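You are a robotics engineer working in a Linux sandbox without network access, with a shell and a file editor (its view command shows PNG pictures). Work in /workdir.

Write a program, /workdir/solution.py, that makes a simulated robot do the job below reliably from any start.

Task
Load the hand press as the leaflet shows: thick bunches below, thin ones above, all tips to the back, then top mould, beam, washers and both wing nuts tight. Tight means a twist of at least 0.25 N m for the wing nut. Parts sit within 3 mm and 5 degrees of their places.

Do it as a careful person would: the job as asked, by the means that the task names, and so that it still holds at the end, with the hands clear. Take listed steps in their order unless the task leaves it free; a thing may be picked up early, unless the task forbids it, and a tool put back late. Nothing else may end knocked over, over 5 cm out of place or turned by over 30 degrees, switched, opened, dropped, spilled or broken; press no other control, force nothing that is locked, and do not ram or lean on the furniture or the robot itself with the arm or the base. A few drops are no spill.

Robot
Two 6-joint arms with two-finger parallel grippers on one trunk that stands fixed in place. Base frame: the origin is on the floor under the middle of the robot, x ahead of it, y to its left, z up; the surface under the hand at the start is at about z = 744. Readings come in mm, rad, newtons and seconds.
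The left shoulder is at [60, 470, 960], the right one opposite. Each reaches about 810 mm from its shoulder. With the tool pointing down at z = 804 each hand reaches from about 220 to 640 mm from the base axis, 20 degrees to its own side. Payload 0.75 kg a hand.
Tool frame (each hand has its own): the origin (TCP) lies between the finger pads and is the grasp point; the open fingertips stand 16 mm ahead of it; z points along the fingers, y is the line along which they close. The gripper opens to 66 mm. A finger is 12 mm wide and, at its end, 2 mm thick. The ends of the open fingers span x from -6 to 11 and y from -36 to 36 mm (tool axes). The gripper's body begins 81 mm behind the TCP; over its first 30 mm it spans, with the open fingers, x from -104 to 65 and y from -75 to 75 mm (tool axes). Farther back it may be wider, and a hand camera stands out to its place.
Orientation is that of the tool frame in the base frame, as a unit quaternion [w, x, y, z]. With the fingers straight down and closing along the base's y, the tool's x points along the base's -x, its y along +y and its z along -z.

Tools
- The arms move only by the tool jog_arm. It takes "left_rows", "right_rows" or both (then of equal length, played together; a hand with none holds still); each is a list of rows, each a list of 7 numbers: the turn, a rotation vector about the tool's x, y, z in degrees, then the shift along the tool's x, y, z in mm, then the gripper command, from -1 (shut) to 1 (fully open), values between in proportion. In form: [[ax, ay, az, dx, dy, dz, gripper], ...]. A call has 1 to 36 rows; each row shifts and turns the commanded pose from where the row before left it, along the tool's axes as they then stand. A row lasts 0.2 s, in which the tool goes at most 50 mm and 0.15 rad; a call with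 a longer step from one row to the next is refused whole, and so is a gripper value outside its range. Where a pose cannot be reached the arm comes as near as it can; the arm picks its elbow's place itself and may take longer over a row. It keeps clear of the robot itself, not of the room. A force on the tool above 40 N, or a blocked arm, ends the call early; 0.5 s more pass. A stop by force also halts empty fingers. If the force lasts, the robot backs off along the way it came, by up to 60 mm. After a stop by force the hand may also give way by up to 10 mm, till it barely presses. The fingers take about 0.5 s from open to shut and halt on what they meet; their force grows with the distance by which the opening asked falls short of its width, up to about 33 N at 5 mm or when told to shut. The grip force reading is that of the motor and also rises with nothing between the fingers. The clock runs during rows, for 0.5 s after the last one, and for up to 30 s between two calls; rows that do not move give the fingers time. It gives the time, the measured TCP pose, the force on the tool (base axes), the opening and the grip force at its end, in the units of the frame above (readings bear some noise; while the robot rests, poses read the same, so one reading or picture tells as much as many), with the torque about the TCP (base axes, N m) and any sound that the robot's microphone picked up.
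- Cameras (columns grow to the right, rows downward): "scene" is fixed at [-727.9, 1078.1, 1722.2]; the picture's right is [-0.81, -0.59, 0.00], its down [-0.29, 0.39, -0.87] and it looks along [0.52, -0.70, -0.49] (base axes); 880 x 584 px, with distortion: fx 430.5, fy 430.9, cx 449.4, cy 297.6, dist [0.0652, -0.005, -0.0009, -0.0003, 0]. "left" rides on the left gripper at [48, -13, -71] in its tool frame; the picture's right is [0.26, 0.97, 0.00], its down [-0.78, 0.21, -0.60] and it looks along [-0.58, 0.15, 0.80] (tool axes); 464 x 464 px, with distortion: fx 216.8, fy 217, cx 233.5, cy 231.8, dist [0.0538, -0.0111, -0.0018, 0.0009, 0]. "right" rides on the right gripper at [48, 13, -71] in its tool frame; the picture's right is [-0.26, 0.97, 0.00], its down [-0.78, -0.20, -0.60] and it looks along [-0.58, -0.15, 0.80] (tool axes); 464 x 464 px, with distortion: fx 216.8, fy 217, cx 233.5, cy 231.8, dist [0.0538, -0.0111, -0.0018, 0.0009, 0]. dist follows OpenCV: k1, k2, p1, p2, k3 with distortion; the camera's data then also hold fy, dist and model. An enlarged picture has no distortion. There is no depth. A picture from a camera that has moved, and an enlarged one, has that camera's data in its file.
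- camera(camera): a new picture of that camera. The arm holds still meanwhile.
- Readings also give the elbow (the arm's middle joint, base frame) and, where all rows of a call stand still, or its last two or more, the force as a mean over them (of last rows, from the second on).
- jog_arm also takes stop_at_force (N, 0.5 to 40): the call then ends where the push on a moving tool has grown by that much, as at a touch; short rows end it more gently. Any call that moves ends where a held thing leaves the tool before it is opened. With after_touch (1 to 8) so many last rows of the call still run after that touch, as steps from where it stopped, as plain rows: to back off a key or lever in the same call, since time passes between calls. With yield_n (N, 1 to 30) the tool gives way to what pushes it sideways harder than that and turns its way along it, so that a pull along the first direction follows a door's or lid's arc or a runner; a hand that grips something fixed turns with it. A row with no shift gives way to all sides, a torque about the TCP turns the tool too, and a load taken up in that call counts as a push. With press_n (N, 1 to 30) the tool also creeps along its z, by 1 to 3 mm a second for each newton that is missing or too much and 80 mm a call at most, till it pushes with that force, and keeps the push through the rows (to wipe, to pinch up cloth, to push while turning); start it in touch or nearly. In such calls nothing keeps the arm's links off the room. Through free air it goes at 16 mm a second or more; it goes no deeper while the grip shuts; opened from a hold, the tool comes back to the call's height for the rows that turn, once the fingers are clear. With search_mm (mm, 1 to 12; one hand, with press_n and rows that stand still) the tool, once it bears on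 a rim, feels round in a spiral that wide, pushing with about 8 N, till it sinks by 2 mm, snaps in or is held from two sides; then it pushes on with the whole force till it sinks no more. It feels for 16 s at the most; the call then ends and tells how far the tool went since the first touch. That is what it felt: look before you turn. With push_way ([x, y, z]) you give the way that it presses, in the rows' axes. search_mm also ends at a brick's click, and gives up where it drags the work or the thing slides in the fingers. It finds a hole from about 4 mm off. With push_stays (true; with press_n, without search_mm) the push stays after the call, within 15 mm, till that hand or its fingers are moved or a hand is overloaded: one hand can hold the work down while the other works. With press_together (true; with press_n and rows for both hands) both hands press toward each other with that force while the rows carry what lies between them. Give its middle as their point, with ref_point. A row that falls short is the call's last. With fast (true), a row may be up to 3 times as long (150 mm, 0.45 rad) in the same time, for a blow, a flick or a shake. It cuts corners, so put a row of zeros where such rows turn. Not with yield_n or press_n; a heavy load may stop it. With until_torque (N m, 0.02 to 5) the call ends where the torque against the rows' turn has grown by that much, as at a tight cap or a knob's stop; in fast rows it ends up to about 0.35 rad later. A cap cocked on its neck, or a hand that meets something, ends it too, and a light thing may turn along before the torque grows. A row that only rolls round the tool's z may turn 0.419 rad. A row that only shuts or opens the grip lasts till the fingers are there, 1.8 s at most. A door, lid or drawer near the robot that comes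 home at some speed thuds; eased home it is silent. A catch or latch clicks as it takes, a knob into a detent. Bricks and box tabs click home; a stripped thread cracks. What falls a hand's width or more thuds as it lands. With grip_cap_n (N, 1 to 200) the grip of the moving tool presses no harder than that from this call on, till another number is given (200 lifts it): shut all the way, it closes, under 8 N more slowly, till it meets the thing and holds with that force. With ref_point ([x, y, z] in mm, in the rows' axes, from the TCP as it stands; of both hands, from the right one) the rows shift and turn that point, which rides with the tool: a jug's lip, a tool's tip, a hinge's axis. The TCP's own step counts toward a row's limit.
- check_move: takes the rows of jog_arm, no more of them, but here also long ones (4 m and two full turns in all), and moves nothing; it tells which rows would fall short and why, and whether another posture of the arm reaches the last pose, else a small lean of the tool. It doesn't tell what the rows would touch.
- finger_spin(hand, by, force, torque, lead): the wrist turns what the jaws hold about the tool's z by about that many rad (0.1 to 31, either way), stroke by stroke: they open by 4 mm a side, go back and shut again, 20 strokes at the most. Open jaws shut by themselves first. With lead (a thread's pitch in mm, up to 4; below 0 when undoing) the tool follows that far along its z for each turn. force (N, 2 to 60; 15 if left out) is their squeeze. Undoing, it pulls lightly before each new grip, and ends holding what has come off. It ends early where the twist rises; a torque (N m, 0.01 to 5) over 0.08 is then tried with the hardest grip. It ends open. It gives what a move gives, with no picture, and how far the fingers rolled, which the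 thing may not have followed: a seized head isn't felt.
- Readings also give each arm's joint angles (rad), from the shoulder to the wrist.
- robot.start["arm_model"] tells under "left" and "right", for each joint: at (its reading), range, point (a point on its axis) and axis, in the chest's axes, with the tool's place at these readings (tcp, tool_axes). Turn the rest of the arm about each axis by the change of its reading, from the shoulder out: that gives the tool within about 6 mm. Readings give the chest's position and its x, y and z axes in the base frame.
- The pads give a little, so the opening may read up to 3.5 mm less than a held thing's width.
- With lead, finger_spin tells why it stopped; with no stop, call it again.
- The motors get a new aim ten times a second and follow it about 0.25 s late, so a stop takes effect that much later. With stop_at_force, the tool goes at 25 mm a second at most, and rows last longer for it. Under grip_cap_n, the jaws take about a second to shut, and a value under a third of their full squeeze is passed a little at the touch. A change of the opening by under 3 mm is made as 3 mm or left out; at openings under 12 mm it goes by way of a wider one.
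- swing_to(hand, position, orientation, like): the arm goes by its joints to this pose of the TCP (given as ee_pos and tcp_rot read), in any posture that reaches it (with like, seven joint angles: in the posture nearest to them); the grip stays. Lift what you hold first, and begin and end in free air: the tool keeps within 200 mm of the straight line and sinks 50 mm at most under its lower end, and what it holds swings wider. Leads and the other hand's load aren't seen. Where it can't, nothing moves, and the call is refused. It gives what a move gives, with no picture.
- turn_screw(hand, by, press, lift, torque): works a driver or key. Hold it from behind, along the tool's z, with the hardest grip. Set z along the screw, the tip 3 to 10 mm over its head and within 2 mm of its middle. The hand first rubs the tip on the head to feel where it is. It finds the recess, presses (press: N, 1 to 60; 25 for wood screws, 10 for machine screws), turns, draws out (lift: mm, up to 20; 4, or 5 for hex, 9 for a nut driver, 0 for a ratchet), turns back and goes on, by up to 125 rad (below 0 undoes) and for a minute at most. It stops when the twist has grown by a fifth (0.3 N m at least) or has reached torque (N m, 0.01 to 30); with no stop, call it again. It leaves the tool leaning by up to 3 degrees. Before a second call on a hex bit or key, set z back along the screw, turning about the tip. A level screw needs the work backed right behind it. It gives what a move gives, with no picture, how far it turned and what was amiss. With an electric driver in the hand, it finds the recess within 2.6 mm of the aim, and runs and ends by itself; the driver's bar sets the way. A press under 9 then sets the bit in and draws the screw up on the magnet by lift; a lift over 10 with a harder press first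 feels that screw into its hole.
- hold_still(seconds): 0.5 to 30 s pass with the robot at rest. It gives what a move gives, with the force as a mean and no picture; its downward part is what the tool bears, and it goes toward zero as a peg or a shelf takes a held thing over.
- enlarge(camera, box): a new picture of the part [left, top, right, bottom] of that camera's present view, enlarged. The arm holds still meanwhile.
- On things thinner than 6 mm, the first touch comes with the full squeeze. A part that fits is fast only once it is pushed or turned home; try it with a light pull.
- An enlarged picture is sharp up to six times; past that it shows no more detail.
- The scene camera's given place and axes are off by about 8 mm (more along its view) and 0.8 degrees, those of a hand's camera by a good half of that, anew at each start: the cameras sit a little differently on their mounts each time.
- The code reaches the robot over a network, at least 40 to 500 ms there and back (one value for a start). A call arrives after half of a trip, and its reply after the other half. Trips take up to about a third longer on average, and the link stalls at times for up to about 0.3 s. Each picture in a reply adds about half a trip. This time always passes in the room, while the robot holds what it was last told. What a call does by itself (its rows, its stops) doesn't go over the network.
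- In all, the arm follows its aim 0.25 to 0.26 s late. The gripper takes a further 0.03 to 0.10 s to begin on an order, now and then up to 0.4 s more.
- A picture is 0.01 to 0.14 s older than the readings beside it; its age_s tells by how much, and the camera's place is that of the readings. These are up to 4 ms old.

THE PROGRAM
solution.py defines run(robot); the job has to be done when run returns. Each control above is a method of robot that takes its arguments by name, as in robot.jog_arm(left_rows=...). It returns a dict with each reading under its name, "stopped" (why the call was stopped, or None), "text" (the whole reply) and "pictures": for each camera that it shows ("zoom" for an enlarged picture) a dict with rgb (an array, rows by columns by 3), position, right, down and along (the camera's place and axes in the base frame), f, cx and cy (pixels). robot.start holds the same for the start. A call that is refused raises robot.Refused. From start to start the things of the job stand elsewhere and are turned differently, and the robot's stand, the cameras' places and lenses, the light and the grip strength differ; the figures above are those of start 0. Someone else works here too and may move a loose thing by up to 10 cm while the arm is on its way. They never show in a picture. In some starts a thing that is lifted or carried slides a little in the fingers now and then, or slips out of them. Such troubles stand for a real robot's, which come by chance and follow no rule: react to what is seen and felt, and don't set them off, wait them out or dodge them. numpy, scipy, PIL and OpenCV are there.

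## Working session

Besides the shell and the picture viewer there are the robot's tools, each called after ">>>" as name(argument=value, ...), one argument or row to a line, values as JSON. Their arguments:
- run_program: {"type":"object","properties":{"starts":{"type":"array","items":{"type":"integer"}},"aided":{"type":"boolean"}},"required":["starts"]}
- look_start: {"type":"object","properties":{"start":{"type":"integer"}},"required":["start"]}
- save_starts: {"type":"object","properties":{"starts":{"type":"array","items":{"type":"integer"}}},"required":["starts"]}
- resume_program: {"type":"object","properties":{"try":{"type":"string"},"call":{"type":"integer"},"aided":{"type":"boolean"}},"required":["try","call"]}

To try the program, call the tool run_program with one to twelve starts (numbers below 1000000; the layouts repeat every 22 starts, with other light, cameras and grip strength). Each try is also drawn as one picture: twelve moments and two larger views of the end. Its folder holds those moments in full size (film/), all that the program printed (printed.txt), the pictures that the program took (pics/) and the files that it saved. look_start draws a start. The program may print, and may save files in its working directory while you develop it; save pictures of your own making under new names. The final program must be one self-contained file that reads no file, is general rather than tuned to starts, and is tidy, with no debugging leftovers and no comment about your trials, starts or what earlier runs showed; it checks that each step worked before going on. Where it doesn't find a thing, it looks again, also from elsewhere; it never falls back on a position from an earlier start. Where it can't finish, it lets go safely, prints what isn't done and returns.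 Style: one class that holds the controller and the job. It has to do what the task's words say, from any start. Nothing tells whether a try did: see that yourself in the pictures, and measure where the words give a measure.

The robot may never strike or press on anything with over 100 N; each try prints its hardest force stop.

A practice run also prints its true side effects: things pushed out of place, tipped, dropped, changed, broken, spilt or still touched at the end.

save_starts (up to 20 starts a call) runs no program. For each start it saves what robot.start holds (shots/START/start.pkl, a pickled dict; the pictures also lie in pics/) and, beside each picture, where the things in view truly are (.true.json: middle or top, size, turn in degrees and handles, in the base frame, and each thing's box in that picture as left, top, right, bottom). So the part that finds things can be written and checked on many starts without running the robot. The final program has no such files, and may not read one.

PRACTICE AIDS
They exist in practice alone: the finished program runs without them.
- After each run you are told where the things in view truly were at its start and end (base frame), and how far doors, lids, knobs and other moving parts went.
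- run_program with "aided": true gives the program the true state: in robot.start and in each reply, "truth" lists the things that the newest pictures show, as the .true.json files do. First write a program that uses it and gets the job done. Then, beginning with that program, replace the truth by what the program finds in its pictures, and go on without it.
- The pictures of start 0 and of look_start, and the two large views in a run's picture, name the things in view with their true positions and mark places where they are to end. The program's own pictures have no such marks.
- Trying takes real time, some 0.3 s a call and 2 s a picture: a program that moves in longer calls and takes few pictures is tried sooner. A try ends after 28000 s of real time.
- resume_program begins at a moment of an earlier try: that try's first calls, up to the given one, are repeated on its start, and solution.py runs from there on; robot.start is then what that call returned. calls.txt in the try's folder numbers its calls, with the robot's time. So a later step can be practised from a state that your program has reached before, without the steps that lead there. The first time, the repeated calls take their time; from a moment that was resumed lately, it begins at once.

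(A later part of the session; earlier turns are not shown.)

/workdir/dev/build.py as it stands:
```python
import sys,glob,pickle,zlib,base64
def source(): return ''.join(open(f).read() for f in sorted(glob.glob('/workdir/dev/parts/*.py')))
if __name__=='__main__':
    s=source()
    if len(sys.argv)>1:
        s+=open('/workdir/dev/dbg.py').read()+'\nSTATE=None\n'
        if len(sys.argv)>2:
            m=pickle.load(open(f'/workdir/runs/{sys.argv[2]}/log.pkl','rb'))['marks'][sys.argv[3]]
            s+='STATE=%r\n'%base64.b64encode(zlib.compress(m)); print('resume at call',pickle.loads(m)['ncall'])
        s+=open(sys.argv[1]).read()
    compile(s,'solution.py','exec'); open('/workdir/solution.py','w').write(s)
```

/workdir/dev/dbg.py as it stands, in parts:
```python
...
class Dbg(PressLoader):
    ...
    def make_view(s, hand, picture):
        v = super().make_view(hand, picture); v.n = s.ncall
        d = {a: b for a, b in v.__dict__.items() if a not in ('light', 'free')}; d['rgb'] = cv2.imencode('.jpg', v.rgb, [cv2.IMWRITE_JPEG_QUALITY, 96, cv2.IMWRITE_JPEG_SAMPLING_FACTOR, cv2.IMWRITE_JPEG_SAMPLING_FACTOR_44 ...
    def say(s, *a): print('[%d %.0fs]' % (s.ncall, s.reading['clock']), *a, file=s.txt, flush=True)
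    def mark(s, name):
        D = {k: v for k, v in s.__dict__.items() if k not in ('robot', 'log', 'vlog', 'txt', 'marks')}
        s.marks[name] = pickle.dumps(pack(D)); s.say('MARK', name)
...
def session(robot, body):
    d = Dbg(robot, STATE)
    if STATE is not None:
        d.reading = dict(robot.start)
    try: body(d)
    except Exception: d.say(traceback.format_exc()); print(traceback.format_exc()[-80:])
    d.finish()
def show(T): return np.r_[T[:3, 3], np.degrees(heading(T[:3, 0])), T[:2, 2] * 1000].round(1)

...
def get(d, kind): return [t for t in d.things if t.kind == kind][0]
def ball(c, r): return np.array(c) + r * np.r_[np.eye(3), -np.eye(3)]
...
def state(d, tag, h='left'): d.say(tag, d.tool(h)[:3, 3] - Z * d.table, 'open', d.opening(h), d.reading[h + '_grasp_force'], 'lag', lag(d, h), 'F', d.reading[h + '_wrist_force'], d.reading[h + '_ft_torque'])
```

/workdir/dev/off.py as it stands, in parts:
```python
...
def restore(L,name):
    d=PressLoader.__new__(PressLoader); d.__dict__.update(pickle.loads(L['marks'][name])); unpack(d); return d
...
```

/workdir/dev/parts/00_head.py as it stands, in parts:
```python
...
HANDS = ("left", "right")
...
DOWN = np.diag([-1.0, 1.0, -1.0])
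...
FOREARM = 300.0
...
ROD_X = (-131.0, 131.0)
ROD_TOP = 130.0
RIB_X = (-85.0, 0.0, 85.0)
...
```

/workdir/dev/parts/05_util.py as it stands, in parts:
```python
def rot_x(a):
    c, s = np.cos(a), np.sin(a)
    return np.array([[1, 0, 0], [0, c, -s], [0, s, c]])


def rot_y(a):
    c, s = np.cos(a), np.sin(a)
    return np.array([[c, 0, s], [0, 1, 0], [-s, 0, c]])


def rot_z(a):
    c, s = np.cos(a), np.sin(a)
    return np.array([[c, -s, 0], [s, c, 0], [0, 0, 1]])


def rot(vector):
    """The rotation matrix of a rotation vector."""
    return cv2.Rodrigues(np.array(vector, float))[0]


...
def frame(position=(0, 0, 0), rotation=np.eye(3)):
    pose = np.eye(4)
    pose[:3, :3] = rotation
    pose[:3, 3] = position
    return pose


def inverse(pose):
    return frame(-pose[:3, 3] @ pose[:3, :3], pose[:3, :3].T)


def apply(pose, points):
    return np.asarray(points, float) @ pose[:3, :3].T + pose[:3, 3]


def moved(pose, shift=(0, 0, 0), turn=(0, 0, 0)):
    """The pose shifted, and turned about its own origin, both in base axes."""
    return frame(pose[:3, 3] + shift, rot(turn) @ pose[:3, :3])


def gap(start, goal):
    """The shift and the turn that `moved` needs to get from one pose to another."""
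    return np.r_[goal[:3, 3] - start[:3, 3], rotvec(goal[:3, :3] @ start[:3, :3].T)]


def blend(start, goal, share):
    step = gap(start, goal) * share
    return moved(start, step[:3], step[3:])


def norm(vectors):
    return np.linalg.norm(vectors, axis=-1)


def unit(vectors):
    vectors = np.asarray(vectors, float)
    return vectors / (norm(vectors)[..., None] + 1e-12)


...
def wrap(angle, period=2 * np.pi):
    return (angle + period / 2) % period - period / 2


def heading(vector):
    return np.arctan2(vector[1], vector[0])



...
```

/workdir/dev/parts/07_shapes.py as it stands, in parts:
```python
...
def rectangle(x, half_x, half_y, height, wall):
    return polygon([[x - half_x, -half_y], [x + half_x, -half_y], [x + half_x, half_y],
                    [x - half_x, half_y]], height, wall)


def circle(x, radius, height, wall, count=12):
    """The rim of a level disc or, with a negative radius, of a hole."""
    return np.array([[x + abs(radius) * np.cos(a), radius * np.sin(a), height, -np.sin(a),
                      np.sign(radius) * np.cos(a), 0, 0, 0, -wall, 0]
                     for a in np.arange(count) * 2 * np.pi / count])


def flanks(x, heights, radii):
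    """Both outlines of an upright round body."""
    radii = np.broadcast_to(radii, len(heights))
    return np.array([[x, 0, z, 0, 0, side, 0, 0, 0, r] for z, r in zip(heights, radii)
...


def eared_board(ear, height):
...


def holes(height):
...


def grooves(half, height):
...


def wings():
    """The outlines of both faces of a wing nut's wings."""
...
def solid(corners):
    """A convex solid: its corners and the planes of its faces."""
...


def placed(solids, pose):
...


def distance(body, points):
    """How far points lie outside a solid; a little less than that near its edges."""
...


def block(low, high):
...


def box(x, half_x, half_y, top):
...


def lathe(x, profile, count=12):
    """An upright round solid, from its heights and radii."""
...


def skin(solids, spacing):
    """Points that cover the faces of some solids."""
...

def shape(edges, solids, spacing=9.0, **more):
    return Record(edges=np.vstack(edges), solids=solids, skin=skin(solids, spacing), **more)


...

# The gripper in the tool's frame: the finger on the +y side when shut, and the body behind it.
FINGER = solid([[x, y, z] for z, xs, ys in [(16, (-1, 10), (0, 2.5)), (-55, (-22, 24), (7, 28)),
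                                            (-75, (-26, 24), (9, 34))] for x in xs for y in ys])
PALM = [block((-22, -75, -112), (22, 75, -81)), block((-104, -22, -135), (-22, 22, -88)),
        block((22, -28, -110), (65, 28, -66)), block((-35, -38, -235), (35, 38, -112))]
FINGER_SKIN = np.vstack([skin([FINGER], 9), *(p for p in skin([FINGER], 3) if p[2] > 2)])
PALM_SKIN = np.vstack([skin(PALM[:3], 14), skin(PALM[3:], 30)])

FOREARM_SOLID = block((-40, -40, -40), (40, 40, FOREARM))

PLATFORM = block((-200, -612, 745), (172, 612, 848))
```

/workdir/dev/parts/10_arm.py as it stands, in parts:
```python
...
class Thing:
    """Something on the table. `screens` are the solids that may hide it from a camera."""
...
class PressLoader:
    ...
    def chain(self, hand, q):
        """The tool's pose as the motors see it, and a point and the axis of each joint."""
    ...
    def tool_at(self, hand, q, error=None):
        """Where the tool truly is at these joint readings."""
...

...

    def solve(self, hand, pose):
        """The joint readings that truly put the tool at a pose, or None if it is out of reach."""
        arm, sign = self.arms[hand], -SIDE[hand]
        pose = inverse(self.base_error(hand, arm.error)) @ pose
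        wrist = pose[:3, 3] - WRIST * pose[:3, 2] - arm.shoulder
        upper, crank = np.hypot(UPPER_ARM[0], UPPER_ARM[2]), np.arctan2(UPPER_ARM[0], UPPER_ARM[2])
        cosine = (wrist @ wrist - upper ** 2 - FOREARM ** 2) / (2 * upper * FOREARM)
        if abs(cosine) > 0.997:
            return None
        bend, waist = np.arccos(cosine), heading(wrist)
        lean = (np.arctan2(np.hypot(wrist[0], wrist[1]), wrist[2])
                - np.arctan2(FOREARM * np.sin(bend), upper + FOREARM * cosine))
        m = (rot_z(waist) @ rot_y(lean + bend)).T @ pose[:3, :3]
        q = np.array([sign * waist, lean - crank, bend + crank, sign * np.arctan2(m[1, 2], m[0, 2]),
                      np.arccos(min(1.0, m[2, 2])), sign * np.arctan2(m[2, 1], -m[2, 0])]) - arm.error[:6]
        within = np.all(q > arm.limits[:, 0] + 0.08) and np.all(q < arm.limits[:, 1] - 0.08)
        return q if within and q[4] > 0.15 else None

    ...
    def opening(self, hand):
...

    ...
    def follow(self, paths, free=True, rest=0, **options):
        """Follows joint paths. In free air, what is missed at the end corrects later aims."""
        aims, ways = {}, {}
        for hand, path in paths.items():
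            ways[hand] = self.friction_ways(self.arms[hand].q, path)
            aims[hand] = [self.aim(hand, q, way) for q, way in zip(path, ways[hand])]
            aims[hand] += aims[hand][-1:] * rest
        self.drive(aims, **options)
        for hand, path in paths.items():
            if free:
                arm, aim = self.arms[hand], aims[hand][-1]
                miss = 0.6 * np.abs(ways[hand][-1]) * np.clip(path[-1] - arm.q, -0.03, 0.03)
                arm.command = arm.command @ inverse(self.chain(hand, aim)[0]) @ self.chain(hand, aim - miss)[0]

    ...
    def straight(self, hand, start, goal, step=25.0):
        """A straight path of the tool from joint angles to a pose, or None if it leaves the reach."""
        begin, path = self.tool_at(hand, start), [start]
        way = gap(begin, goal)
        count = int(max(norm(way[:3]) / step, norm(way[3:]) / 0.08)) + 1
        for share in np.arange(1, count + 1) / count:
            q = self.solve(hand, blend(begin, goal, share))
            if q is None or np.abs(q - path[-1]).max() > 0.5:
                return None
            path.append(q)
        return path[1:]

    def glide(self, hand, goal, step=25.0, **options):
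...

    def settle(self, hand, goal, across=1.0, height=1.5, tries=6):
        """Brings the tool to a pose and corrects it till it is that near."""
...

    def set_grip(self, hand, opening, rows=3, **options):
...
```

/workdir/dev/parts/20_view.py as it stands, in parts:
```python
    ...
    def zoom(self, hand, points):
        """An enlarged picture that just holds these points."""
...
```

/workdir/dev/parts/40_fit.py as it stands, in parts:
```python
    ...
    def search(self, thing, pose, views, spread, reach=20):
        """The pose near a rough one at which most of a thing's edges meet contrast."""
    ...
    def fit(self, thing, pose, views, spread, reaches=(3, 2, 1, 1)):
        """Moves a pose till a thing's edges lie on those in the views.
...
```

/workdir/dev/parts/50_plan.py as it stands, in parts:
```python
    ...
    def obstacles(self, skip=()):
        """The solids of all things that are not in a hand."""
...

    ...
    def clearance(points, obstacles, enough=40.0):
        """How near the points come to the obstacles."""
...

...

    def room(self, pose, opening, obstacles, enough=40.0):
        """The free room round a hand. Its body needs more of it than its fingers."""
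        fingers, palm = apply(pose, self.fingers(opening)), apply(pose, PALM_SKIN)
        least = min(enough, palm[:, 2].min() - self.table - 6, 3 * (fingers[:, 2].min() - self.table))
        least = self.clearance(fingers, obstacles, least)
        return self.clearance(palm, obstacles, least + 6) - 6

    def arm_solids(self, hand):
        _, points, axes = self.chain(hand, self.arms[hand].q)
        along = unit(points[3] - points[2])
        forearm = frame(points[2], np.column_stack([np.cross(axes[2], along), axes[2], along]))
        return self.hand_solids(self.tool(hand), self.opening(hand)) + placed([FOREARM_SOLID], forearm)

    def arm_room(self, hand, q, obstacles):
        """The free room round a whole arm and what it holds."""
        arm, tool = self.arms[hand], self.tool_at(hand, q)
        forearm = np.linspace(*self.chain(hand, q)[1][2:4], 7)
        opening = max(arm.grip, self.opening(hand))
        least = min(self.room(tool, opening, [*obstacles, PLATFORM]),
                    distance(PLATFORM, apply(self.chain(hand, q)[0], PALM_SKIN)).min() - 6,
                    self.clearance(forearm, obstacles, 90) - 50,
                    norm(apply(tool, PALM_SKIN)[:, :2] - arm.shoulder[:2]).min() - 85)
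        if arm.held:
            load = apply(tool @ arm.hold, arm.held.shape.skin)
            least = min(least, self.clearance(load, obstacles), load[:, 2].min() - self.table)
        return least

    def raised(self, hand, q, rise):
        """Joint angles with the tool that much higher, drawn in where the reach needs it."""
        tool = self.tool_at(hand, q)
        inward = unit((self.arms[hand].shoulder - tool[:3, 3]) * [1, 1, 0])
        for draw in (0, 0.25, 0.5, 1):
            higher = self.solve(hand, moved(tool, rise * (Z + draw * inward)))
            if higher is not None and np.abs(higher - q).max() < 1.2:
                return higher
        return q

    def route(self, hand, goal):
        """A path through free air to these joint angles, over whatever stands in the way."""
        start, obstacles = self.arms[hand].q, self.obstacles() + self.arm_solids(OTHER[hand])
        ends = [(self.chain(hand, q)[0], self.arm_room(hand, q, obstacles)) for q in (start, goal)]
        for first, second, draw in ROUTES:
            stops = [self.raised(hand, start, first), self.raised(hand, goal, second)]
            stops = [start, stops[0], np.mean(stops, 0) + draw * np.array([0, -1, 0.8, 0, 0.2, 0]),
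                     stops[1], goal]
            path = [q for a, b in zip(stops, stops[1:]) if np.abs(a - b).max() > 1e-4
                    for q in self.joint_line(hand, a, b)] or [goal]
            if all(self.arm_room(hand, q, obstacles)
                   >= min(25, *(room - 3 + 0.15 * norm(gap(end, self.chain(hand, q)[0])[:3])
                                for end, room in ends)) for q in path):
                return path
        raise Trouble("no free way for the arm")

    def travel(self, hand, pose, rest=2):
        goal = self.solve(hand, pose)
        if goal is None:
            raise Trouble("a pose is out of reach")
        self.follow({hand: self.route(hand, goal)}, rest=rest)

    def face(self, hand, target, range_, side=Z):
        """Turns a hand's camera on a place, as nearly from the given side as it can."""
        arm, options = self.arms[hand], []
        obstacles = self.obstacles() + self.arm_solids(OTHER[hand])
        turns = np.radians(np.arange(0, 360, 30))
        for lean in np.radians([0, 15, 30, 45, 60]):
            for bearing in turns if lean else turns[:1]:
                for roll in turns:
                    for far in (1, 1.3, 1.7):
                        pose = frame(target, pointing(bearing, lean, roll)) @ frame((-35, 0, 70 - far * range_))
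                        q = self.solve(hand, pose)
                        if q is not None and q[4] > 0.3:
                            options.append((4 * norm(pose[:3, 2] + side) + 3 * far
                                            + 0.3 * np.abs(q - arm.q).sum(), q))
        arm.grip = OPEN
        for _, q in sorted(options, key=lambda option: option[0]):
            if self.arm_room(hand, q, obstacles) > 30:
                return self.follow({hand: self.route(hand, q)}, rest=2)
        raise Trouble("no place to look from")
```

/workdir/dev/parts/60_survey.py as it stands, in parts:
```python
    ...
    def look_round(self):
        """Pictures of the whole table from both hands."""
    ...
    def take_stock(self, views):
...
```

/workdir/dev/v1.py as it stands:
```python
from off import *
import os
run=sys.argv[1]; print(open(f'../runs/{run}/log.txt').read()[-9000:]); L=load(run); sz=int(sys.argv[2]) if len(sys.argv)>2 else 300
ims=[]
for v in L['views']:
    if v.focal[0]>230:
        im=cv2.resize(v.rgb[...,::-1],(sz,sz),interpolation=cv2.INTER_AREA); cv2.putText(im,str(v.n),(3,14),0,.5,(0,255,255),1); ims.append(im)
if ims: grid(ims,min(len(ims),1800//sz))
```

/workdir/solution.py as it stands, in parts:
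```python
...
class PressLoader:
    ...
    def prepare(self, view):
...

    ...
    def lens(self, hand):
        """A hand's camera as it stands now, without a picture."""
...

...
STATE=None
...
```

```bash
cd /workdir/dev; python3 - <<'E'
import re
p='parts/07_shapes.py'; s=open(p).read()
i=s.index('def shape(edges')
s=s[:i]+'''# The gripper in the tool's frame: the finger on the +y side when shut, and the body behind it.
FINGER = solid([[x, y, z] for z, xs, ys in [(16, (-1, 10), (0, 2.5)), (-55, (-22, 24), (7, 28)),
                                            (-75, (-26, 24), (9, 34))] for x in xs for y in ys])
PALM = [block((-22, -75, -112), (22, 75, -81)), block((-104, -22, -135), (-22, 22, -88)),
        block((22, -28, -112), (65, 28, -78)), block((-35, -38, -235), (35, 38, -112))]
FINGER_SKIN = np.vstack([skin([FINGER], 9), *(p for p in skin([FINGER], 3) if p[2] > 2)])
PALM_SKIN = np.vstack([skin(PALM[:3], 14), skin(PALM[3:], 30)])
PAD = np.array([(x, 0, 16 - back) for back in np.arange(0, 45, 0.5) for x in np.arange(-15, 20, 0.5)
                if -1 - 0.3 * back <= x <= 10 + 0.2 * back])
FOREARM_SOLID = block((-40, -40, -40), (40, 40, FOREARM))
PLATFORM = block((-200, -612, 745), (172, 612, 848))


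def pinches(yaws, low, face, width, wide, place=(0, 0), cost=0.0):
    """Holds at every lean, as poses of the tool in a thing's frame.

    The fingers close across `place`, along y turned by each yaw, from `wide` to `width`. They
    reach down to the height `low` and touch the thing between the two heights of `face`.
    """
    holds = []
    for lean in np.radians(np.arange(-63, 64, 7)):
        turn = rot_y(-lean) @ DOWN
        pad = PAD @ turn.T
        rise = low - pad[:, 2].min()
        touch = pad[(pad[:, 2] + rise >= face[0]) & (pad[:, 2] + rise <= face[1])]
        holds += [Record(pose=frame((*place, 0), rot_z(yaw)) @ frame((-touch[:, 0].mean(), 0, rise), turn),
                         width=width, wide=wide, cost=cost + lean ** 2) for yaw in np.radians(yaws)]
    return holds


def turns(axis, degrees):
    return [frame(rotation=rot(axis * angle)) for angle in np.radians(degrees)]


def shape(edges, solids, spacing=9.0, holds=(), twins=(np.eye(4),), **more):
    """A kind of thing. `twins` are the turns that leave it looking the same."""
    holds = [hold for hold in holds
             if min(distance(body, apply(hold.pose, PALM_SKIN)).min() for body in solids) > 5]
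    return Record(edges=np.vstack(edges), solids=solids, skin=skin(solids, spacing), holds=holds,
                  twins=twins, **more)


def bunch(radius):
    """A bunch about its middle, with its tip towards +y."""
    heights, laid = np.r_[-60:40:5, 43:63:3], rot_x(-np.pi / 2)
    profile = [(-65, radius), (43, radius), (52, 0.86 * radius), (59, 0.6 * radius), (65, 0.25 * radius)]
    edges = np.vstack([flanks(0, heights, np.interp(heights, *zip(*profile))),
                       circle(0, -radius, -65, -100, 24), circle(0, 0.25 * radius, 65, 10, 8)])
    holds = [hold for y in (0, -18, 18) for hold in
             pinches((90, -90), -4.5, (-1, 1), 2 * radius, 2 * radius + 8, (0, y), abs(y) / 18)]
    return shape([edges @ block_diag(*[laid.T] * 3, 1)], placed([lathe(0, profile)], frame(rotation=laid)),
                 5, holds, turns(Y, np.arange(0, 360, 10)), radius=radius, weight=0.2, squeeze=6)


MAT, PALE, ORANGE = (75, 72, 72), (230, 218, 180), (220, 175, 125)
BROWN, RED, GREEN, WHITE = (130, 88, 68), (175, 60, 58), (58, 90, 72), (215, 212, 208)
WING = [(9, 2), (16, 4.2), (25, 14.5), (24.8, 20), (21.5, 24), (15.5, 23.3), (8, 12)]
SHAPES = {
    "press": shape(
        [rectangle(0, 111, 75, 36, 24), grooves(10.75, 36),
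         *(flanks(x, np.arange(40, 126, 5), 5) for x in ROD_X)],
        [box(0, 162, 85, 12), box(0, 111, 75, 36), *(lathe(x, [(0, 5), (ROD_TOP, 5)]) for x in ROD_X)],
        colours=[GREEN, PALE]),
    "middle mould": shape(
        [eared_board(172, 26), holes(26), grooves(8.7, 26)], [box(0, 111, 75, 26), box(0, 172, 20, 26)],
        holds=pinches((90, -90), 21, (22, 26), 17.2, 32), colours=[ORANGE] * 2, weight=5.0, squeeze=200),
    "top mould": shape(
        [eared_board(150, 18), holes(18), *(rectangle(x, 12.7, 67.5, 34, 16) for x in RIB_X)],
        [box(0, 111, 75, 18), box(0, 150, 20, 18), *(box(x, 12.7, 67.5, 34) for x in RIB_X)],
        holds=pinches((90, -90), 20, (20, 34), 25.5, 42), colours=[PALE] * 2 + [BROWN] * 3,
        weight=5.0, squeeze=200),
    "beam": shape(
        [rectangle(0, 150, 19, 20, 20), holes(20)], [box(0, 150, 19, 20)],
        holds=[hold for x in (0, -15, 15, -30, 30) for hold in pinches([0], 3, (0, 20), 38, 54, (x, 0), abs(x) / 10)],
        twins=turns(Z, (0, 180)), colours=[RED], weight=3.0, squeeze=200),
    "washer": shape(
        [circle(0, 15, 2, 2, 32), circle(0, -5.3, 2, 2, 16)], [lathe(0, [(0, 15), (2, 15)], 16)], 4,
        holds=pinches([0], -3, (0, 2), 30, 40), twins=turns(Z, np.arange(0, 360, 10)), weight=0.1, squeeze=200),
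    "wing nut": shape(
        [wings(), circle(0, 8.5, 12, 12, 20), circle(0, -5, 12, 12, 16), circle(0, -10.5, 0, -12, 20),
         circle(0, 5, 0, -12, 16), flanks(0, [2, 4, 6, 8, 10], [10.2, 9.8, 9.5, 9.2, 8.8])],
        [lathe(0, [(0, 10.5), (12, 8.5)], 16),
         *(solid([[side * x, y, z] for x, z in WING for y in (-2, 2)]) for side in (1, -1))], 4,
        holds=pinches([0], 2.5, (2, 12), 20, 34) + pinches([90], 11, (14.5, 20), 50, 62),
        twins=turns(Z, (0, 180)), weight=0.3, squeeze=200),
    "thick bunch": bunch(10.0),
    "thin bunch": bunch(8.0),
}
'''
open(p,'w').write(s)

p='parts/50_plan.py'; s=open(p).read()
i=s.index('    def room(self'); j=s.index('    def arm_solids')
s=s[:i]+s[j:]
i=s.index('    def arm_room'); j=s.index('    def raised')
s=s[:i]+'''    def arm_room(self, hand, q, opening, obstacles):
        """The free room round an arm. Its bulky parts need more of it than its fingers."""
        tool = self.tool_at(hand, q)
        read, joints, _ = self.chain(hand, q)
        fingers, palm = apply(tool, self.fingers(opening)), apply(tool, PALM_SKIN)
        return min(self.clearance(fingers, obstacles), 3 * (fingers[:, 2].min() - self.table),
                   self.clearance(palm, obstacles) - 4, palm[:, 2].min() - self.table - 4,
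                   distance(PLATFORM, apply(read, np.vstack([PALM_SKIN, self.fingers(opening)]))).min(),
                   self.clearance(np.linspace(*joints[2:4], 7), obstacles, 90) - 50,
                   norm(palm[:, :2] - joints[0, :2]).min() - 85)

    def travel_room(self, hand, q, obstacles):
        """The free room round an arm and what it holds."""
        arm = self.arms[hand]
        least = self.arm_room(hand, q, max(arm.grip, self.opening(hand)), obstacles)
        if arm.held:
            load = apply(self.tool_at(hand, q) @ arm.hold, arm.held.shape.skin)
            least = min(least, self.clearance(load, [*obstacles, PLATFORM]), load[:, 2].min() - self.table)
        return least

'''+s[j:]
s=s.replace("self.arm_room(hand, q, obstacles)","self.travel_room(hand, q, obstacles)")
open(p,'w').write(s)
E
cat > parts/70_grasp.py <<'E'

    # ------------------------------------------------------------------ planning grasps

    def strain(self, hand, q):
        """How awkward a posture is: near a joint's limit, stretched out, or with a straight wrist."""
        limits = self.arms[hand].limits
        margins = np.r_[q - limits[:, 0] - 0.08, limits[:, 1] - q - 0.08, q[2] - 0.3, q[4] - 0.15]
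        return np.sum(12 * np.exp(-margins / 0.07))

    def access(self, hand, hold, poses, obstacles, rise):
        """The best of some poses of a thing for a hand to come down on a hold, with its cost."""
        options, best = [], Record(cost=np.inf)
        for pose in poses:
            tool = pose @ hold.pose
            q = self.solve(hand, tool) if tool[2, 2] < -0.3 and abs(tool[2, 1]) < 0.55 else None
            over = None if q is None else self.solve(hand, moved(tool, rise * Z))
            if over is not None and np.abs(over - q).max() < 1.2:
                options.append((hold.cost + 20 * tool[2, 1] ** 2
                                + max(self.strain(hand, q), self.strain(hand, over)), q, over, pose))
        for cost, q, over, pose in sorted(options, key=lambda option: option[0]):
            if cost >= best.cost:
                break
            room = min(self.arm_room(hand, k, hold.wide, obstacles) for k in (q, (q + over) / 2, over))
            if room > -2 and cost + 8 / (room + 2) < best.cost:
                best = Record(cost=cost + 8 / (room + 2), hand=hand, hold=hold, pose=pose,
                              tool=pose @ hold.pose, room=room)
        return best
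E
cat > c8.py <<'E'
from off import *
L=load('012_start4'); d=restore(L,'surveyed')
print({k:len(v.holds) for k,v in SHAPES.items()})
P=d.things[1].pose; n=Thing('wing nut',frame([496.3,307.1,d.table],rot_z(np.radians(159)))); O=d.obstacles()
for i,h in enumerate(n.shape.holds):
    a=d.access('left',h,[n.pose@t for t in n.shape.twins],O,40)
    b=[d.access('left',h,[P@frame([x,0,130])@t for t in turns(Z,np.arange(0,360,10))],O,30) for x in ROD_X]
    print(i,h.width,round(np.degrees(np.arccos(-h.pose[2,2]))),*['%.1f'%x.cost+(' %d'%np.degrees(heading(x.pose[:,0])) if x.cost<99 else '') for x in [a,*b]],sep=' | ')
E
python3 c8.py
```

```text
{'press': 0, 'middle mould': 38, 'top mould': 38, 'beam': 61, 'washer': 19, 'wing nut': 38, 'thick bunch': 114, 'thin bunch': 114}
0 | 20 | 63 | inf | 1.7 -174 | 2.9 155
1 | 20 | 56 | inf | 1.5 -164 | 2.3 115
2 | 20 | 49 | inf | 1.3 95 | 2.1 145
3 | 20 | 42 | inf | 1.1 95 | 3.1 115
4 | 20 | 35 | inf | 0.9 -164 | inf
5 | 20 | 28 | inf | 0.8 -164 | inf
6 | 20 | 21 | inf | 0.7 115 | inf
7 | 20 | 14 | 5.4 -21 | 0.6 115 | inf
8 | 20 | 7 | 0.9 -21 | 0.6 105 | inf
9 | 20 | 0 | 0.9 -21 | 0.6 105 | inf
10 | 20 | 7 | 0.9 -21 | 0.6 -34 | inf
11 | 20 | 14 | 1.0 -21 | 0.6 -34 | inf
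12 | 20 | 21 | 2.9 -21 | 0.7 -4 | inf
13 | 20 | 28 | inf | 0.8 5 | inf
14 | 20 | 35 | inf | 1.0 15 | inf
15 | 20 | 42 | inf | 1.1 15 | 2.6 -44
16 | 20 | 49 | inf | 1.3 -84 | 2.0 -54
17 | 20 | 56 | inf | 1.5 15 | 2.3 -64
18 | 20 | 63 | inf | 1.8 5 | 2.7 -24
19 | 50 | 63 | inf | 1.5 95 | 2.5 65
20 | 50 | 56 | inf | 1.2 105 | 1.9 25
21 | 50 | 49 | inf | 1.0 105 | 1.7 55
22 | 50 | 42 | inf | 0.8 105 | 2.7 25
23 | 50 | 35 | 7.7 -21 | 0.7 105 | inf
24 | 50 | 28 | 0.7 -21 | 0.5 15 | inf
25 | 50 | 21 | 0.4 -21 | 0.4 25 | inf
26 | 50 | 14 | 0.3 -21 | 0.4 25 | inf
27 | 50 | 7 | 0.3 -21 | 0.3 15 | inf
28 | 50 | 0 | 0.3 159 | 0.3 15 | inf
29 | 50 | 7 | 0.3 159 | 0.3 -124 | inf
30 | 50 | 14 | 0.3 159 | 0.4 -124 | inf
31 | 50 | 21 | 0.4 159 | 0.4 -94 | inf
32 | 50 | 28 | 0.5 159 | 0.5 -74 | inf
33 | 50 | 35 | 0.9 159 | 0.7 -74 | inf
34 | 50 | 42 | 1.7 159 | 0.8 -74 | 2.2 -134
35 | 50 | 49 | inf | 1.0 -174 | 1.6 -144
36 | 50 | 56 | inf | 1.2 -74 | 1.9 -154
37 | 50 | 63 | inf | 1.5 -74 | 2.3 -114
```

```bash
cd /workdir/dev; python3 - <<'E'
p='parts/10_arm.py'; s=open(p).read()
s=s.replace('''    def solve(self, hand, pose):
        """The joint readings that truly put the tool at a pose, or None if it is out of reach."""''','''    def solve(self, hand, pose, flex=1):
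        """The joint readings that truly put the tool at a pose, or None if it is out of reach.

        The sign of `flex` says which way the wrist is to be bent.
        """''')
s=s.replace('''        q = np.array([sign * waist, lean - crank, bend + crank, sign * np.arctan2(m[1, 2], m[0, 2]),
                      np.arccos(min(1.0, m[2, 2])), sign * np.arctan2(m[2, 1], -m[2, 0])]) - arm.error[:6]
''','''        q = np.array([sign * waist, lean - crank, bend + crank, sign * heading(flex * m[:, 2]),
                      np.sign(flex) * np.arccos(min(1.0, m[2, 2])),
                      sign * heading(flex * m[2] * [-1, 1, 0])]) - arm.error[:6]
''')
s=s.replace("within and q[4] > 0.15","within and q[4] * np.sign(flex) > 0.15")
s=s.replace("q = self.solve(hand, blend(begin, goal, share))","q = self.solve(hand, blend(begin, goal, share), start[4])")
s=s.replace('''            if free:
                arm, aim = self.arms[hand], aims[hand][-1]
''','''            arm, aim = self.arms[hand], aims[hand][-1]
            if free and np.abs(path[-1] - arm.q).max() < 0.2:
''')
open(p,'w').write(s)
p='parts/50_plan.py'; s=open(p).read()
s=s.replace("(Z + draw * inward)))","(Z + draw * inward)), q[4])")
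i=s.index('    def travel(self'); j=s.index('    def face')
s=s[:i]+'''    def travel(self, hand, goal):
        self.follow({hand: self.route(hand, goal)}, rest=2)

'''+s[j:]
s=s.replace("return self.follow({hand: self.route(hand, q)}, rest=2)","return self.travel(hand, q)")
open(p,'w').write(s)
p='parts/70_grasp.py'; s=open(p).read()
s=s.replace("q[4] - 0.15]","abs(q[4]) - 0.15]").replace("for pose in poses:","for pose, flex in product(poses, (1, -1)):").replace("self.solve(hand, tool) if","self.solve(hand, tool, flex) if").replace("moved(tool, rise * Z))","moved(tool, rise * Z), flex)").replace("tool=pose @ hold.pose, room=room)","tool=pose @ hold.pose, q=q, over=over, room=room)")
open(p,'w').write(s)
E
python3 c8.py | head -22
```

```text
{'press': 0, 'middle mould': 38, 'top mould': 38, 'beam': 61, 'washer': 19, 'wing nut': 38, 'thick bunch': 114, 'thin bunch': 114}
0 | 20 | 63 | inf | 1.7 -174 | 2.9 155
1 | 20 | 56 | inf | 1.5 -164 | 2.3 115
2 | 20 | 49 | inf | 1.3 95 | 2.1 145
3 | 20 | 42 | inf | 1.1 95 | 3.1 115
4 | 20 | 35 | inf | 0.9 -164 | inf
5 | 20 | 28 | inf | 0.8 -164 | inf
6 | 20 | 21 | inf | 0.7 115 | inf
7 | 20 | 14 | 5.4 -21 | 0.6 115 | inf
8 | 20 | 7 | 0.9 -21 | 0.6 105 | inf
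9 | 20 | 0 | 0.9 -21 | 0.6 105 | inf
10 | 20 | 7 | 0.9 -21 | 0.6 -34 | inf
11 | 20 | 14 | 1.0 -21 | 0.6 -34 | inf
12 | 20 | 21 | 2.9 -21 | 0.7 -4 | inf
13 | 20 | 28 | inf | 0.8 5 | inf
14 | 20 | 35 | inf | 1.0 15 | inf
15 | 20 | 42 | 5.3 -21 | 1.1 15 | 2.6 -44
16 | 20 | 49 | 13.0 -21 | 1.3 -84 | 2.0 -54
17 | 20 | 56 | inf | 1.5 -74 | 2.2 -64
18 | 20 | 63 | inf | 1.8 5 | 2.6 -24
19 | 50 | 63 | inf | 1.5 95 | 2.5 65
20 | 50 | 56 | inf | 1.2 105 | 1.9 25
```

```bash
cd /workdir/dev; cat > t3.py <<'E'
def watch(d,n,tag,rod=0):
    P=get(d,'press').pose; v=d.zoom('right',ball(n.pose[:3,3]+8*Z,34)); f=d.fit(n,d.search(n,n.pose,[v],[1,1,1.5,.02,.02,.1],8),[v],[.5,.5,2,.03,.03,.2],(1.5,1,.5)); d.vlog[-1]['fit']=f.pose
    d.say(tag,'nut',show(inverse(P@frame([ROD_X[rod],0,130]))@f.pose),'%.2f'%f.share,'hand says',show(inverse(P@frame([ROD_X[rod],0,130]))@n.pose)); return f.pose
def body(d):
    if STATE is None:
        V=[d.make_view(h,d.robot.start['pictures'][h]) for h in HANDS]+d.look_round(); d.take_stock(V); d.mark('surveyed')
    A=d.arms['left']; P=get(d,'press').pose; n=Thing('wing nut',frame([496.3,307.1,d.table],rot_z(np.radians(-21)))); O=d.obstacles(); d.things.append(n)
    top=apply(P,[-131,0,130]); d.face('right',top,380,unit([-0.2,-1,0.3]))
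    h=n.shape.holds[11]; a=d.access('left',h,[n.pose],O,40); H=h.pose
    d.travel('left',a.over); v=d.zoom('left',ball(n.pose[:3,3]+10*Z,32)); f=d.fit(n,d.search(n,n.pose,[v],[2,2,.3,0,0,.05],8),[v],[3,3,.3,.003,.003,.1],(1.5,1,.5)); d.say(show(f.pose),f.share); n.pose=f.pose
    G=n.pose@H; A.grip=36; d.settle('left',moved(G,12*Z)); d.settle('left',G,.7,.8); d.set_grip('left',0,5); state(d,'shut')
    A.held=n; A.hold=inverse(d.tool('left'))@n.pose; A.hold[1,3]=0; d.glide('left',moved(G,40*Z))
    T=frame(top,rot_z(np.radians(-10))); d.travel('left',d.solve('left',moved(T,30*Z)@inverse(A.hold))); d.settle('left',moved(T,10*Z)@inverse(A.hold))
    n.pose=d.tool('left')@A.hold; vs=[d.zoom(h,ball(n.pose[:3,3]+5*Z,34)) for h in HANDS]; f=d.fit(n,n.pose,vs,[2,2,2,.05,.05,.05],(2,1.5,1,.5)); d.say('hold',gap(n.pose,f.pose),f.share); A.hold=inverse(d.tool('left'))@f.pose
    d.settle('left',moved(T,3*Z)@inverse(A.hold),.6,1); n.pose=d.tool('left')@A.hold; watch(d,n,'over'); d.mark('over')
    d.glide('left',moved(T,-8*Z)@inverse(A.hold),3,free=False,rest=2); state(d,'down'); n.pose=d.tool('left')@A.hold; watch(d,n,'down')
    for a in (15,30,45,60,90):
        d.glide('left',moved(T,-8*Z,-np.radians(a)*Z)@inverse(A.hold),3,free=False,rest=2); state(d,a); n.pose=d.tool('left')@A.hold; watch(d,n,a)
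    d.mark('turned')
    d.glide('left',moved(d.tool('left'),8*Z),3,free=False,rest=2); state(d,'pull'); n.pose=d.tool('left')@A.hold; watch(d,n,'pull')
def run(robot): session(robot,body)
E
python3 build.py t3.py 012_start4 surveyed; cat ../runs/012_start4/calls.txt | sed -n 28,40p
```

```text
resume at call 32
28 51.0 s camera
29 51.2 s camera
30 54.1 s jog_arm
31 54.2 s camera
32 54.3 s camera
33 67.6 s jog_arm
34 74.4 s jog_arm
35 74.5 s enlarge
```

>>> resume_program(
  try="012_start4",
  call=32,
  aided=true,
)

```text
start 4: the program ran to its end; ended at 94 s after 30 calls; force stops 0; side effects: wm nut1 is still touched; picture: runs/013_start4/film.png
truly, at the start (base frame, mm): middle mould middle [345.0, 57.0, 749.0], turned -84.0 degrees; top mould middle [542.0, 510.0, 752.0], turned -84.0 degrees; press beam middle [382.0, 485.0, 745.0], turned -87.0 degrees; thick bunch middle [558.0, -164.0, 754.0], turned 6.0 degrees; thick bunch middle [570.0, -103.0, 746.0], turned 174.0 degrees; thick bunch middle [604.0, -417.0, 746.0], turned -158.0 degrees; thick bunch middle [569.0, -272.0, 754.0], turned 6.0 degrees; thick bunch middle [573.0, -308.0, 754.0], turned 6.0 degrees; thick bunch middle [577.0, -343.0, 754.0], turned -174.0 degrees; thin bunch middle [393.0, -470.0, 744.0], turned -46.0 degrees; thin bunch middle [364.0, -217.0, 752.0], turned 2.0 degrees; thin bunch middle [365.0, -253.0, 752.0], turned 2.0 degrees; thin bunch middle [366.0, -289.0, 752.0], turned -178.0 degrees; thin bunch middle [394.0, -127.0, 744.0], turned 176.0 degrees; thin bunch middle [368.0, -361.0, 752.0], turned 2.0 degrees; press washer middle [294.0, 384.0, 753.0], turned -85.0 degrees
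truly, at the end (base frame, mm): middle mould middle [345.0, 57.0, 749.0], turned -84.0 degrees; top mould middle [542.0, 510.0, 752.0], turned -84.0 degrees; press beam middle [382.0, 485.0, 745.0], turned -87.0 degrees; thick bunch middle [558.0, -164.0, 754.0], turned 6.0 degrees; thick bunch middle [570.0, -103.0, 746.0], turned 174.0 degrees; thick bunch middle [604.0, -417.0, 746.0], turned -158.0 degrees; thick bunch middle [569.0, -272.0, 754.0], turned 6.0 degrees; thick bunch middle [573.0, -308.0, 754.0], turned 6.0 degrees; thick bunch middle [577.0, -343.0, 754.0], turned -174.0 degrees; thin bunch middle [393.0, -470.0, 744.0], turned -46.0 degrees; thin bunch middle [364.0, -217.0, 752.0], turned 2.0 degrees; thin bunch middle [365.0, -253.0, 752.0], turned 2.0 degrees; thin bunch middle [366.0, -289.0, 752.0], turned -178.0 degrees; thin bunch middle [394.0, -127.0, 744.0], turned 176.0 degrees; thin bunch middle [368.0, -361.0, 752.0], turned 2.0 degrees; press washer middle [294.0, 384.0, 753.0], turned -85.0 degrees
```

```bash
cd /workdir/dev; python3 v1.py 013_start4
```

```text
[35 65s] [495.9 306.8 737.2 -22.3   0.3   0.1] 0.8105263157894737
[40 71s] shut [498.47 307.34  21.02] open 18.2 33.0 lag [ -0.  -8.  -1.  15.  -2. -21.] F [1.2, -1.4, 4.9] [-0.04, 0.13, 0.04]
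[45 77s] hold [-0.54 -0.07 -0.19  0.01  0.01  0.  ] 0.8034188034188035
[48 80s] over nut [-0.2  0.   3.7 76.3 36.3  5.8] 0.93 hand says [ 0.1 -0.1  3.6 74.1  2.4 -1.6]
[48 80s] MARK over
[49 82s] down [528.59 209.66 148.55] open 18.2 32.5 lag [ -1.  -4.  11.  -5. -22.  12.] F [1.3, -2.5, 15.2] [0.26, 0.54, 0.08]
[50 82s] down nut [ 0.2  0.4 -2.4 76.2 36.5 14.3] 0.89 hand says [ 0.5  0.4 -2.1 73.9  0.3  1.4]
[51 84s] 15 [527.76 209.11 148.55] open 18.2 32.9 lag [ -3. -24.  -2.   2.  -9.  -8.] F [9.5, -6.3, 4.6] [0.31, 0.34, 0.07]
[52 84s] 15 nut [  1.7   0.3  -1.5  59.2  30.2 -17.9] 0.71 hand says [ 0.5 -0.1 -2.1 59.6 -4.4 -6. ]
[53 86s] 30 [527.98 208.78 148.43] open 18.2 33.0 lag [ -2.  -2.  -8.   2. -13.  -6.] F [-19.2, 9.8, 8.1] [0.02, -0.25, 0.04]
[54 86s] 30 nut [ -0.5   0.6  -3.1  45.1  -1.6 -17.4] 0.79 hand says [ 0.2  0.3 -2.2 44.4 -1.6  0.6]
[55 88s] 45 [527.49 208.18 148.57] open 18.2 33.1 lag [ -2.   1. -13.   4.  -5. -14.] F [-18.3, 9.7, 6.4] [0.01, -0.25, 0.1]
[56 88s] 45 nut [ -0.3   0.6  -3.   29.8   0.7 -16.9] 0.86 hand says [ 0.4  0.3 -2.1 29.8 -3.3 -2.4]
[57 90s] 60 [527.09 207.96 148.29] open 18.2 33.1 lag [  1.  -2. -10.  -4.  -9.  -3.] F [-17.6, 9.9, 5.7] [0.05, -0.38, 0.1]
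[58 90s] 60 nut [ 0.1  0.7 -2.8 14.1 -1.1 -6.8] 0.85 hand says [ 0.3  0.4 -2.3 14.4 -7.5  1.4]
[59 92s] 90 [526.09 208.07 148.49] open 18.2 32.5 lag [  0.   0. -13.   0.  -3. -11.] F [-16.9, 8.6, 5.4] [-0.06, -0.29, 0.13]
[60 92s] 90 nut [  0.4   0.4  -2.8 -15.1  -6.    3. ] 0.80 hand says [  0.    0.8  -2.1 -15.1  -5.9  -2.9]
[60 92s] MARK turned
[61 94s] pull [526.   208.62 151.41] open 17.1 33.1 lag [  1. -52.  -7.   1.  -3.   8.] F [-2.4, 1.3, -12.5] [-0.26, -0.35, 0.08]
[62 94s] pull nut [  0.6   1.1  -2.8 -20.1 -40.4  52. ] 0.47 hand says [ -0.6   0.6   0.8 -15.5  -0.3   5. ]
```

View /tmp/m.png

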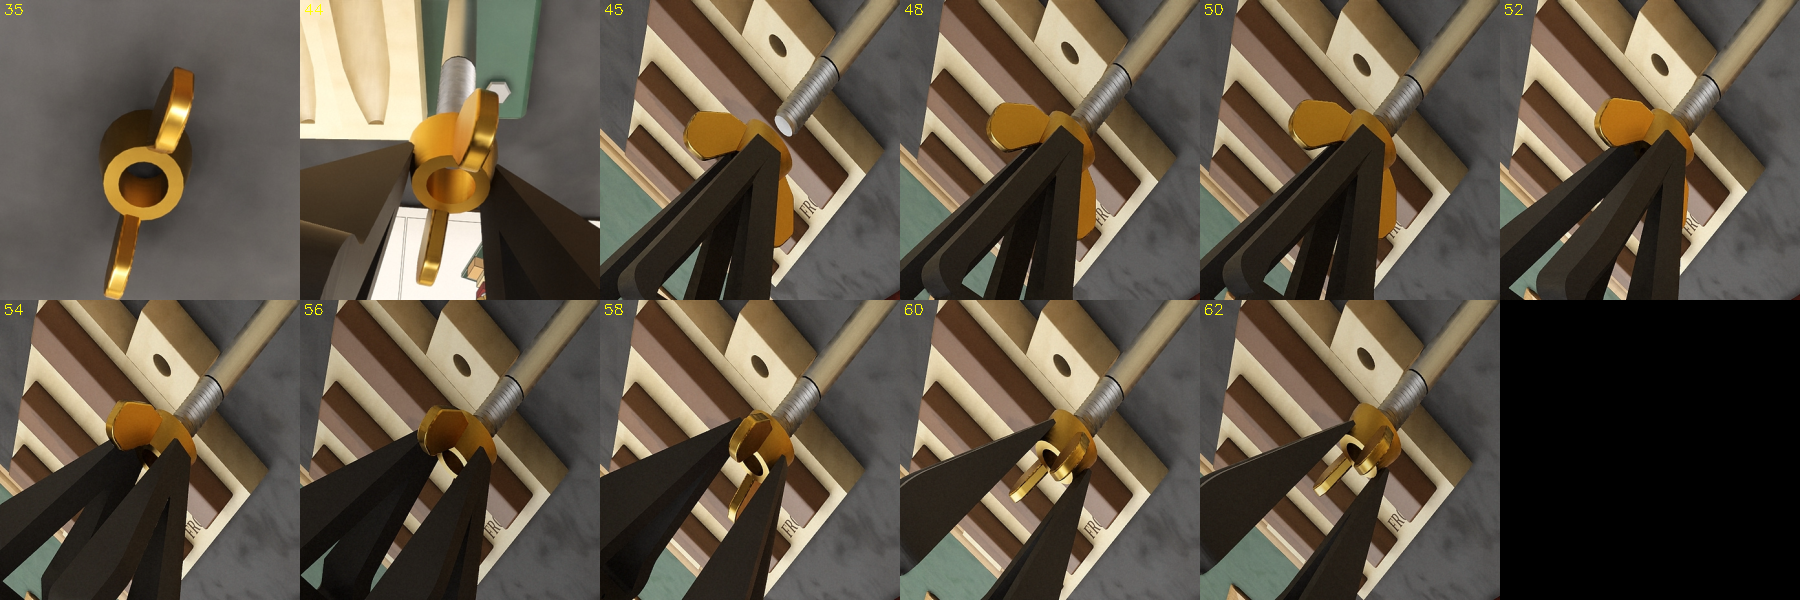

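```bash
cd /workdir/dev; cat > t4.py <<'E'
def watch(d,n,tag,rod=0):
    P=get(d,'press').pose@frame([ROD_X[rod],0,130]); v=[d.zoom(h,ball(n.pose[:3,3]+8*Z,34)) for h in HANDS]
    f=max((d.fit(n,moved(n.pose,(0,0,0),a*Z),v,[.3,.3,2,.01,.01,.2],(2,1.5,1,.5)) for a in np.radians(np.arange(0,180,12))),key=lambda f:f.met); n.pose=f.pose
    d.say(tag,'nut',show(inverse(P)@f.pose),'%.2f'%f.share)
def body(d):
    A=d.arms['left']; P=get(d,'press').pose; n=get(d,'wing nut'); top=apply(P,[-131,0,130])
    d.set_grip('left',34); A.held=None; d.glide('left',moved(d.tool('left'),40*Z)); watch(d,n,'free'); d.mark('on')
    h=pinches([0],15,(15,24),0,0)[16]; R=rot_z(np.radians(-30))
    at=lambda a,z: frame(top+[19*np.cos(a),19*np.sin(a),z],R)@h.pose
    for k in range(3):
        a0=heading(n.pose[:,0])+np.pi/2; z0=n.pose[2,3]-top[2]; A.grip=0
        d.travel('left',d.solve('left',at(a0,z0+30))); d.settle('left',at(a0,z0)); state(d,'in')
        if k==0:
          for j in range(8):
            S=(j+np.arange(1,5)/4)*np.pi/3
            d.follow({'left':[d.solve('left',at(a0-s,z0-s*1.5/6.28)) for s in S]},free=False); e=(d.tool('left')@inverse(h.pose))[:3,3]-top; d.say('r %.1f lag %.0f z %.1f'%(norm(e[:2]),np.degrees(wrap(heading(e)-a0+S[-1])),e[2])); d.zoom('right',ball(n.pose[:3,3]+8*Z,34))
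        else:
            S=np.arange(1,14*3*k+1)*2*np.pi/14
            d.follow({'left':[d.solve('left',at(a0-s,z0-s*1.5/6.28)) for s in S]},free=False); e=(d.tool('left')@inverse(h.pose))[:3,3]-top; d.say('r %.1f lag %.0f z %.1f'%(norm(e[:2]),np.degrees(wrap(heading(e)-a0+S[-1])),e[2]))
        d.glide('left',moved(d.tool('left'),40*Z)); d.set_grip('left',60); watch(d,n,'cranked')
def run(robot): session(robot,body)
E
python3 build.py t4.py 013_start4 turned
```

```text
resume at call 60
```

>>> resume_program(
  try="013_start4",
  call=60,
)

```text
start 4: the program ran to its end; ended at 95 s after 4 calls; force stops 0; side effects: none; picture: runs/014_start4/film.png
truly, at the start (base frame, mm): middle mould middle [345.0, 57.0, 749.0], turned -84.0 degrees; top mould middle [542.0, 510.0, 752.0], turned -84.0 degrees; press beam middle [382.0, 485.0, 745.0], turned -87.0 degrees; thick bunch middle [558.0, -164.0, 754.0], turned 6.0 degrees; thick bunch middle [570.0, -103.0, 746.0], turned 174.0 degrees; thick bunch middle [604.0, -417.0, 746.0], turned -158.0 degrees; thick bunch middle [569.0, -272.0, 754.0], turned 6.0 degrees; thick bunch middle [573.0, -308.0, 754.0], turned 6.0 degrees; thick bunch middle [577.0, -343.0, 754.0], turned -174.0 degrees; thin bunch middle [393.0, -470.0, 744.0], turned -46.0 degrees; thin bunch middle [364.0, -217.0, 752.0], turned 2.0 degrees; thin bunch middle [365.0, -253.0, 752.0], turned 2.0 degrees; thin bunch middle [366.0, -289.0, 752.0], turned -178.0 degrees; thin bunch middle [394.0, -127.0, 744.0], turned 176.0 degrees; thin bunch middle [368.0, -361.0, 752.0], turned 2.0 degrees; press washer middle [294.0, 384.0, 753.0], turned -85.0 degrees
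truly, at the end (base frame, mm): middle mould middle [345.0, 57.0, 749.0], turned -84.0 degrees; top mould middle [542.0, 510.0, 752.0], turned -84.0 degrees; press beam middle [382.0, 485.0, 745.0], turned -87.0 degrees; thick bunch middle [558.0, -164.0, 754.0], turned 6.0 degrees; thick bunch middle [570.0, -103.0, 746.0], turned 174.0 degrees; thick bunch middle [604.0, -417.0, 746.0], turned -158.0 degrees; thick bunch middle [569.0, -272.0, 754.0], turned 6.0 degrees; thick bunch middle [573.0, -308.0, 754.0], turned 6.0 degrees; thick bunch middle [577.0, -343.0, 754.0], turned -174.0 degrees; thin bunch middle [393.0, -470.0, 744.0], turned -46.0 degrees; thin bunch middle [364.0, -217.0, 752.0], turned 2.0 degrees; thin bunch middle [365.0, -253.0, 752.0], turned 2.0 degrees; thin bunch middle [366.0, -289.0, 752.0], turned -178.0 degrees; thin bunch middle [394.0, -127.0, 744.0], turned 176.0 degrees; thin bunch middle [368.0, -361.0, 752.0], turned 2.0 degrees; press washer middle [294.0, 384.0, 753.0], turned -85.0 degrees
                         ~^^^
TypeError: 'NoneType' object is not subscriptable
```

```bash
cd /workdir/dev; cat > dry.py <<'E'
"""python3 dry.py : runs ../solution.py's body with a kinematic stand-in (needs a STATE)"""
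import os; os.environ['OPENBLAS_NUM_THREADS']='1'; os.chdir('/tmp')
exec(compile(open('/workdir/solution.py').read(),'/workdir/solution.py','exec'))
class Dry(Dbg):
    def call(s,name,**k): s.ncall+=1; return dict(stopped=None,text='')
    def follow(s,paths,**k):
        for h,p in paths.items(): assert all(q is not None for q in p); s.arms[h].q=p[-1]
        s.ncall+=1
    def set_grip(s,h,o,*a,**k): s.arms[h].grip=o; s.reading[h+'_opening']=o
    def look(s,h): return s.prepare(Record(hand=h,q=s.arms[h].q,rgb=np.zeros((464,464,3),np.uint8),opening=s.opening(h),blockers=[],**vars(s.lens(h))))
    def zoom(s,h,p): return s.look(h)
    def say(s,*a): print('[%d]'%s.ncall,*a)
d=Dry(None,STATE); d.vlog=[{}]; body(d)
E
sed -i 's/R=rot_z(np.radians(-30))/R=rot_z(np.radians(-60))/' t4.py; python3 build.py t4.py 013_start4 turned; python3 dry.py | tail -5; cat ../runs/014_start4/log.txt | head -3
```

```text
resume at call 60
[75] r 19.0 lag -0 z -6.6
[76] cranked nut [  0.    0.8  -2.1 -15.1  -5.9  -2.9] 0.00
[78] in [542.88 209.89 160.9 ] open 60 32.5 lag [   16.    94.  -486. -1652.   441.   987.] F [-16.9, 8.6, 5.4] [-0.06, -0.29, 0.13]
[79] r 19.0 lag 0 z -11.1
[80] cranked nut [  0.    0.8  -2.1 -15.1  -5.9  -2.9] 0.00
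[64 95s] free nut [  0.2   0.5  -2.5 -15.   -3.7   0.8] 0.76
[64 95s] MARK on
[64 95s] Traceback (most recent call last):
```

>>> resume_program(
  try="013_start4",
  call=60,
)

```text
start 4: the program ran to its end; ended at 148 s after 39 calls; force stops 1, the hardest at 40 N; side effects: wm nut1 is still touched; picture: runs/015_start4/film.png
truly, at the start (base frame, mm): middle mould middle [345.0, 57.0, 749.0], turned -84.0 degrees; top mould middle [542.0, 510.0, 752.0], turned -84.0 degrees; press beam middle [382.0, 485.0, 745.0], turned -87.0 degrees; thick bunch middle [558.0, -164.0, 754.0], turned 6.0 degrees; thick bunch middle [570.0, -103.0, 746.0], turned 174.0 degrees; thick bunch middle [604.0, -417.0, 746.0], turned -158.0 degrees; thick bunch middle [569.0, -272.0, 754.0], turned 6.0 degrees; thick bunch middle [573.0, -308.0, 754.0], turned 6.0 degrees; thick bunch middle [577.0, -343.0, 754.0], turned -174.0 degrees; thin bunch middle [393.0, -470.0, 744.0], turned -46.0 degrees; thin bunch middle [364.0, -217.0, 752.0], turned 2.0 degrees; thin bunch middle [365.0, -253.0, 752.0], turned 2.0 degrees; thin bunch middle [366.0, -289.0, 752.0], turned -178.0 degrees; thin bunch middle [394.0, -127.0, 744.0], turned 176.0 degrees; thin bunch middle [368.0, -361.0, 752.0], turned 2.0 degrees; press washer middle [294.0, 384.0, 753.0], turned -85.0 degrees
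truly, at the end (base frame, mm): middle mould middle [345.0, 57.0, 749.0], turned -84.0 degrees; top mould middle [542.0, 510.0, 752.0], turned -84.0 degrees; press beam middle [382.0, 485.0, 745.0], turned -87.0 degrees; thick bunch middle [558.0, -164.0, 754.0], turned 6.0 degrees; thick bunch middle [570.0, -103.0, 746.0], turned 174.0 degrees; thick bunch middle [604.0, -417.0, 746.0], turned -158.0 degrees; thick bunch middle [569.0, -272.0, 754.0], turned 6.0 degrees; thick bunch middle [573.0, -308.0, 754.0], turned 6.0 degrees; thick bunch middle [577.0, -343.0, 754.0], turned -174.0 degrees; thin bunch middle [393.0, -470.0, 744.0], turned -46.0 degrees; thin bunch middle [364.0, -217.0, 752.0], turned 2.0 degrees; thin bunch middle [365.0, -253.0, 752.0], turned 2.0 degrees; thin bunch middle [366.0, -289.0, 752.0], turned -178.0 degrees; thin bunch middle [394.0, -127.0, 744.0], turned 176.0 degrees; thin bunch middle [368.0, -361.0, 752.0], turned 2.0 degrees; press washer middle [294.0, 384.0, 753.0], turned -85.0 degrees
e readings are from after the stop); the commanded pose is now the measured one
```

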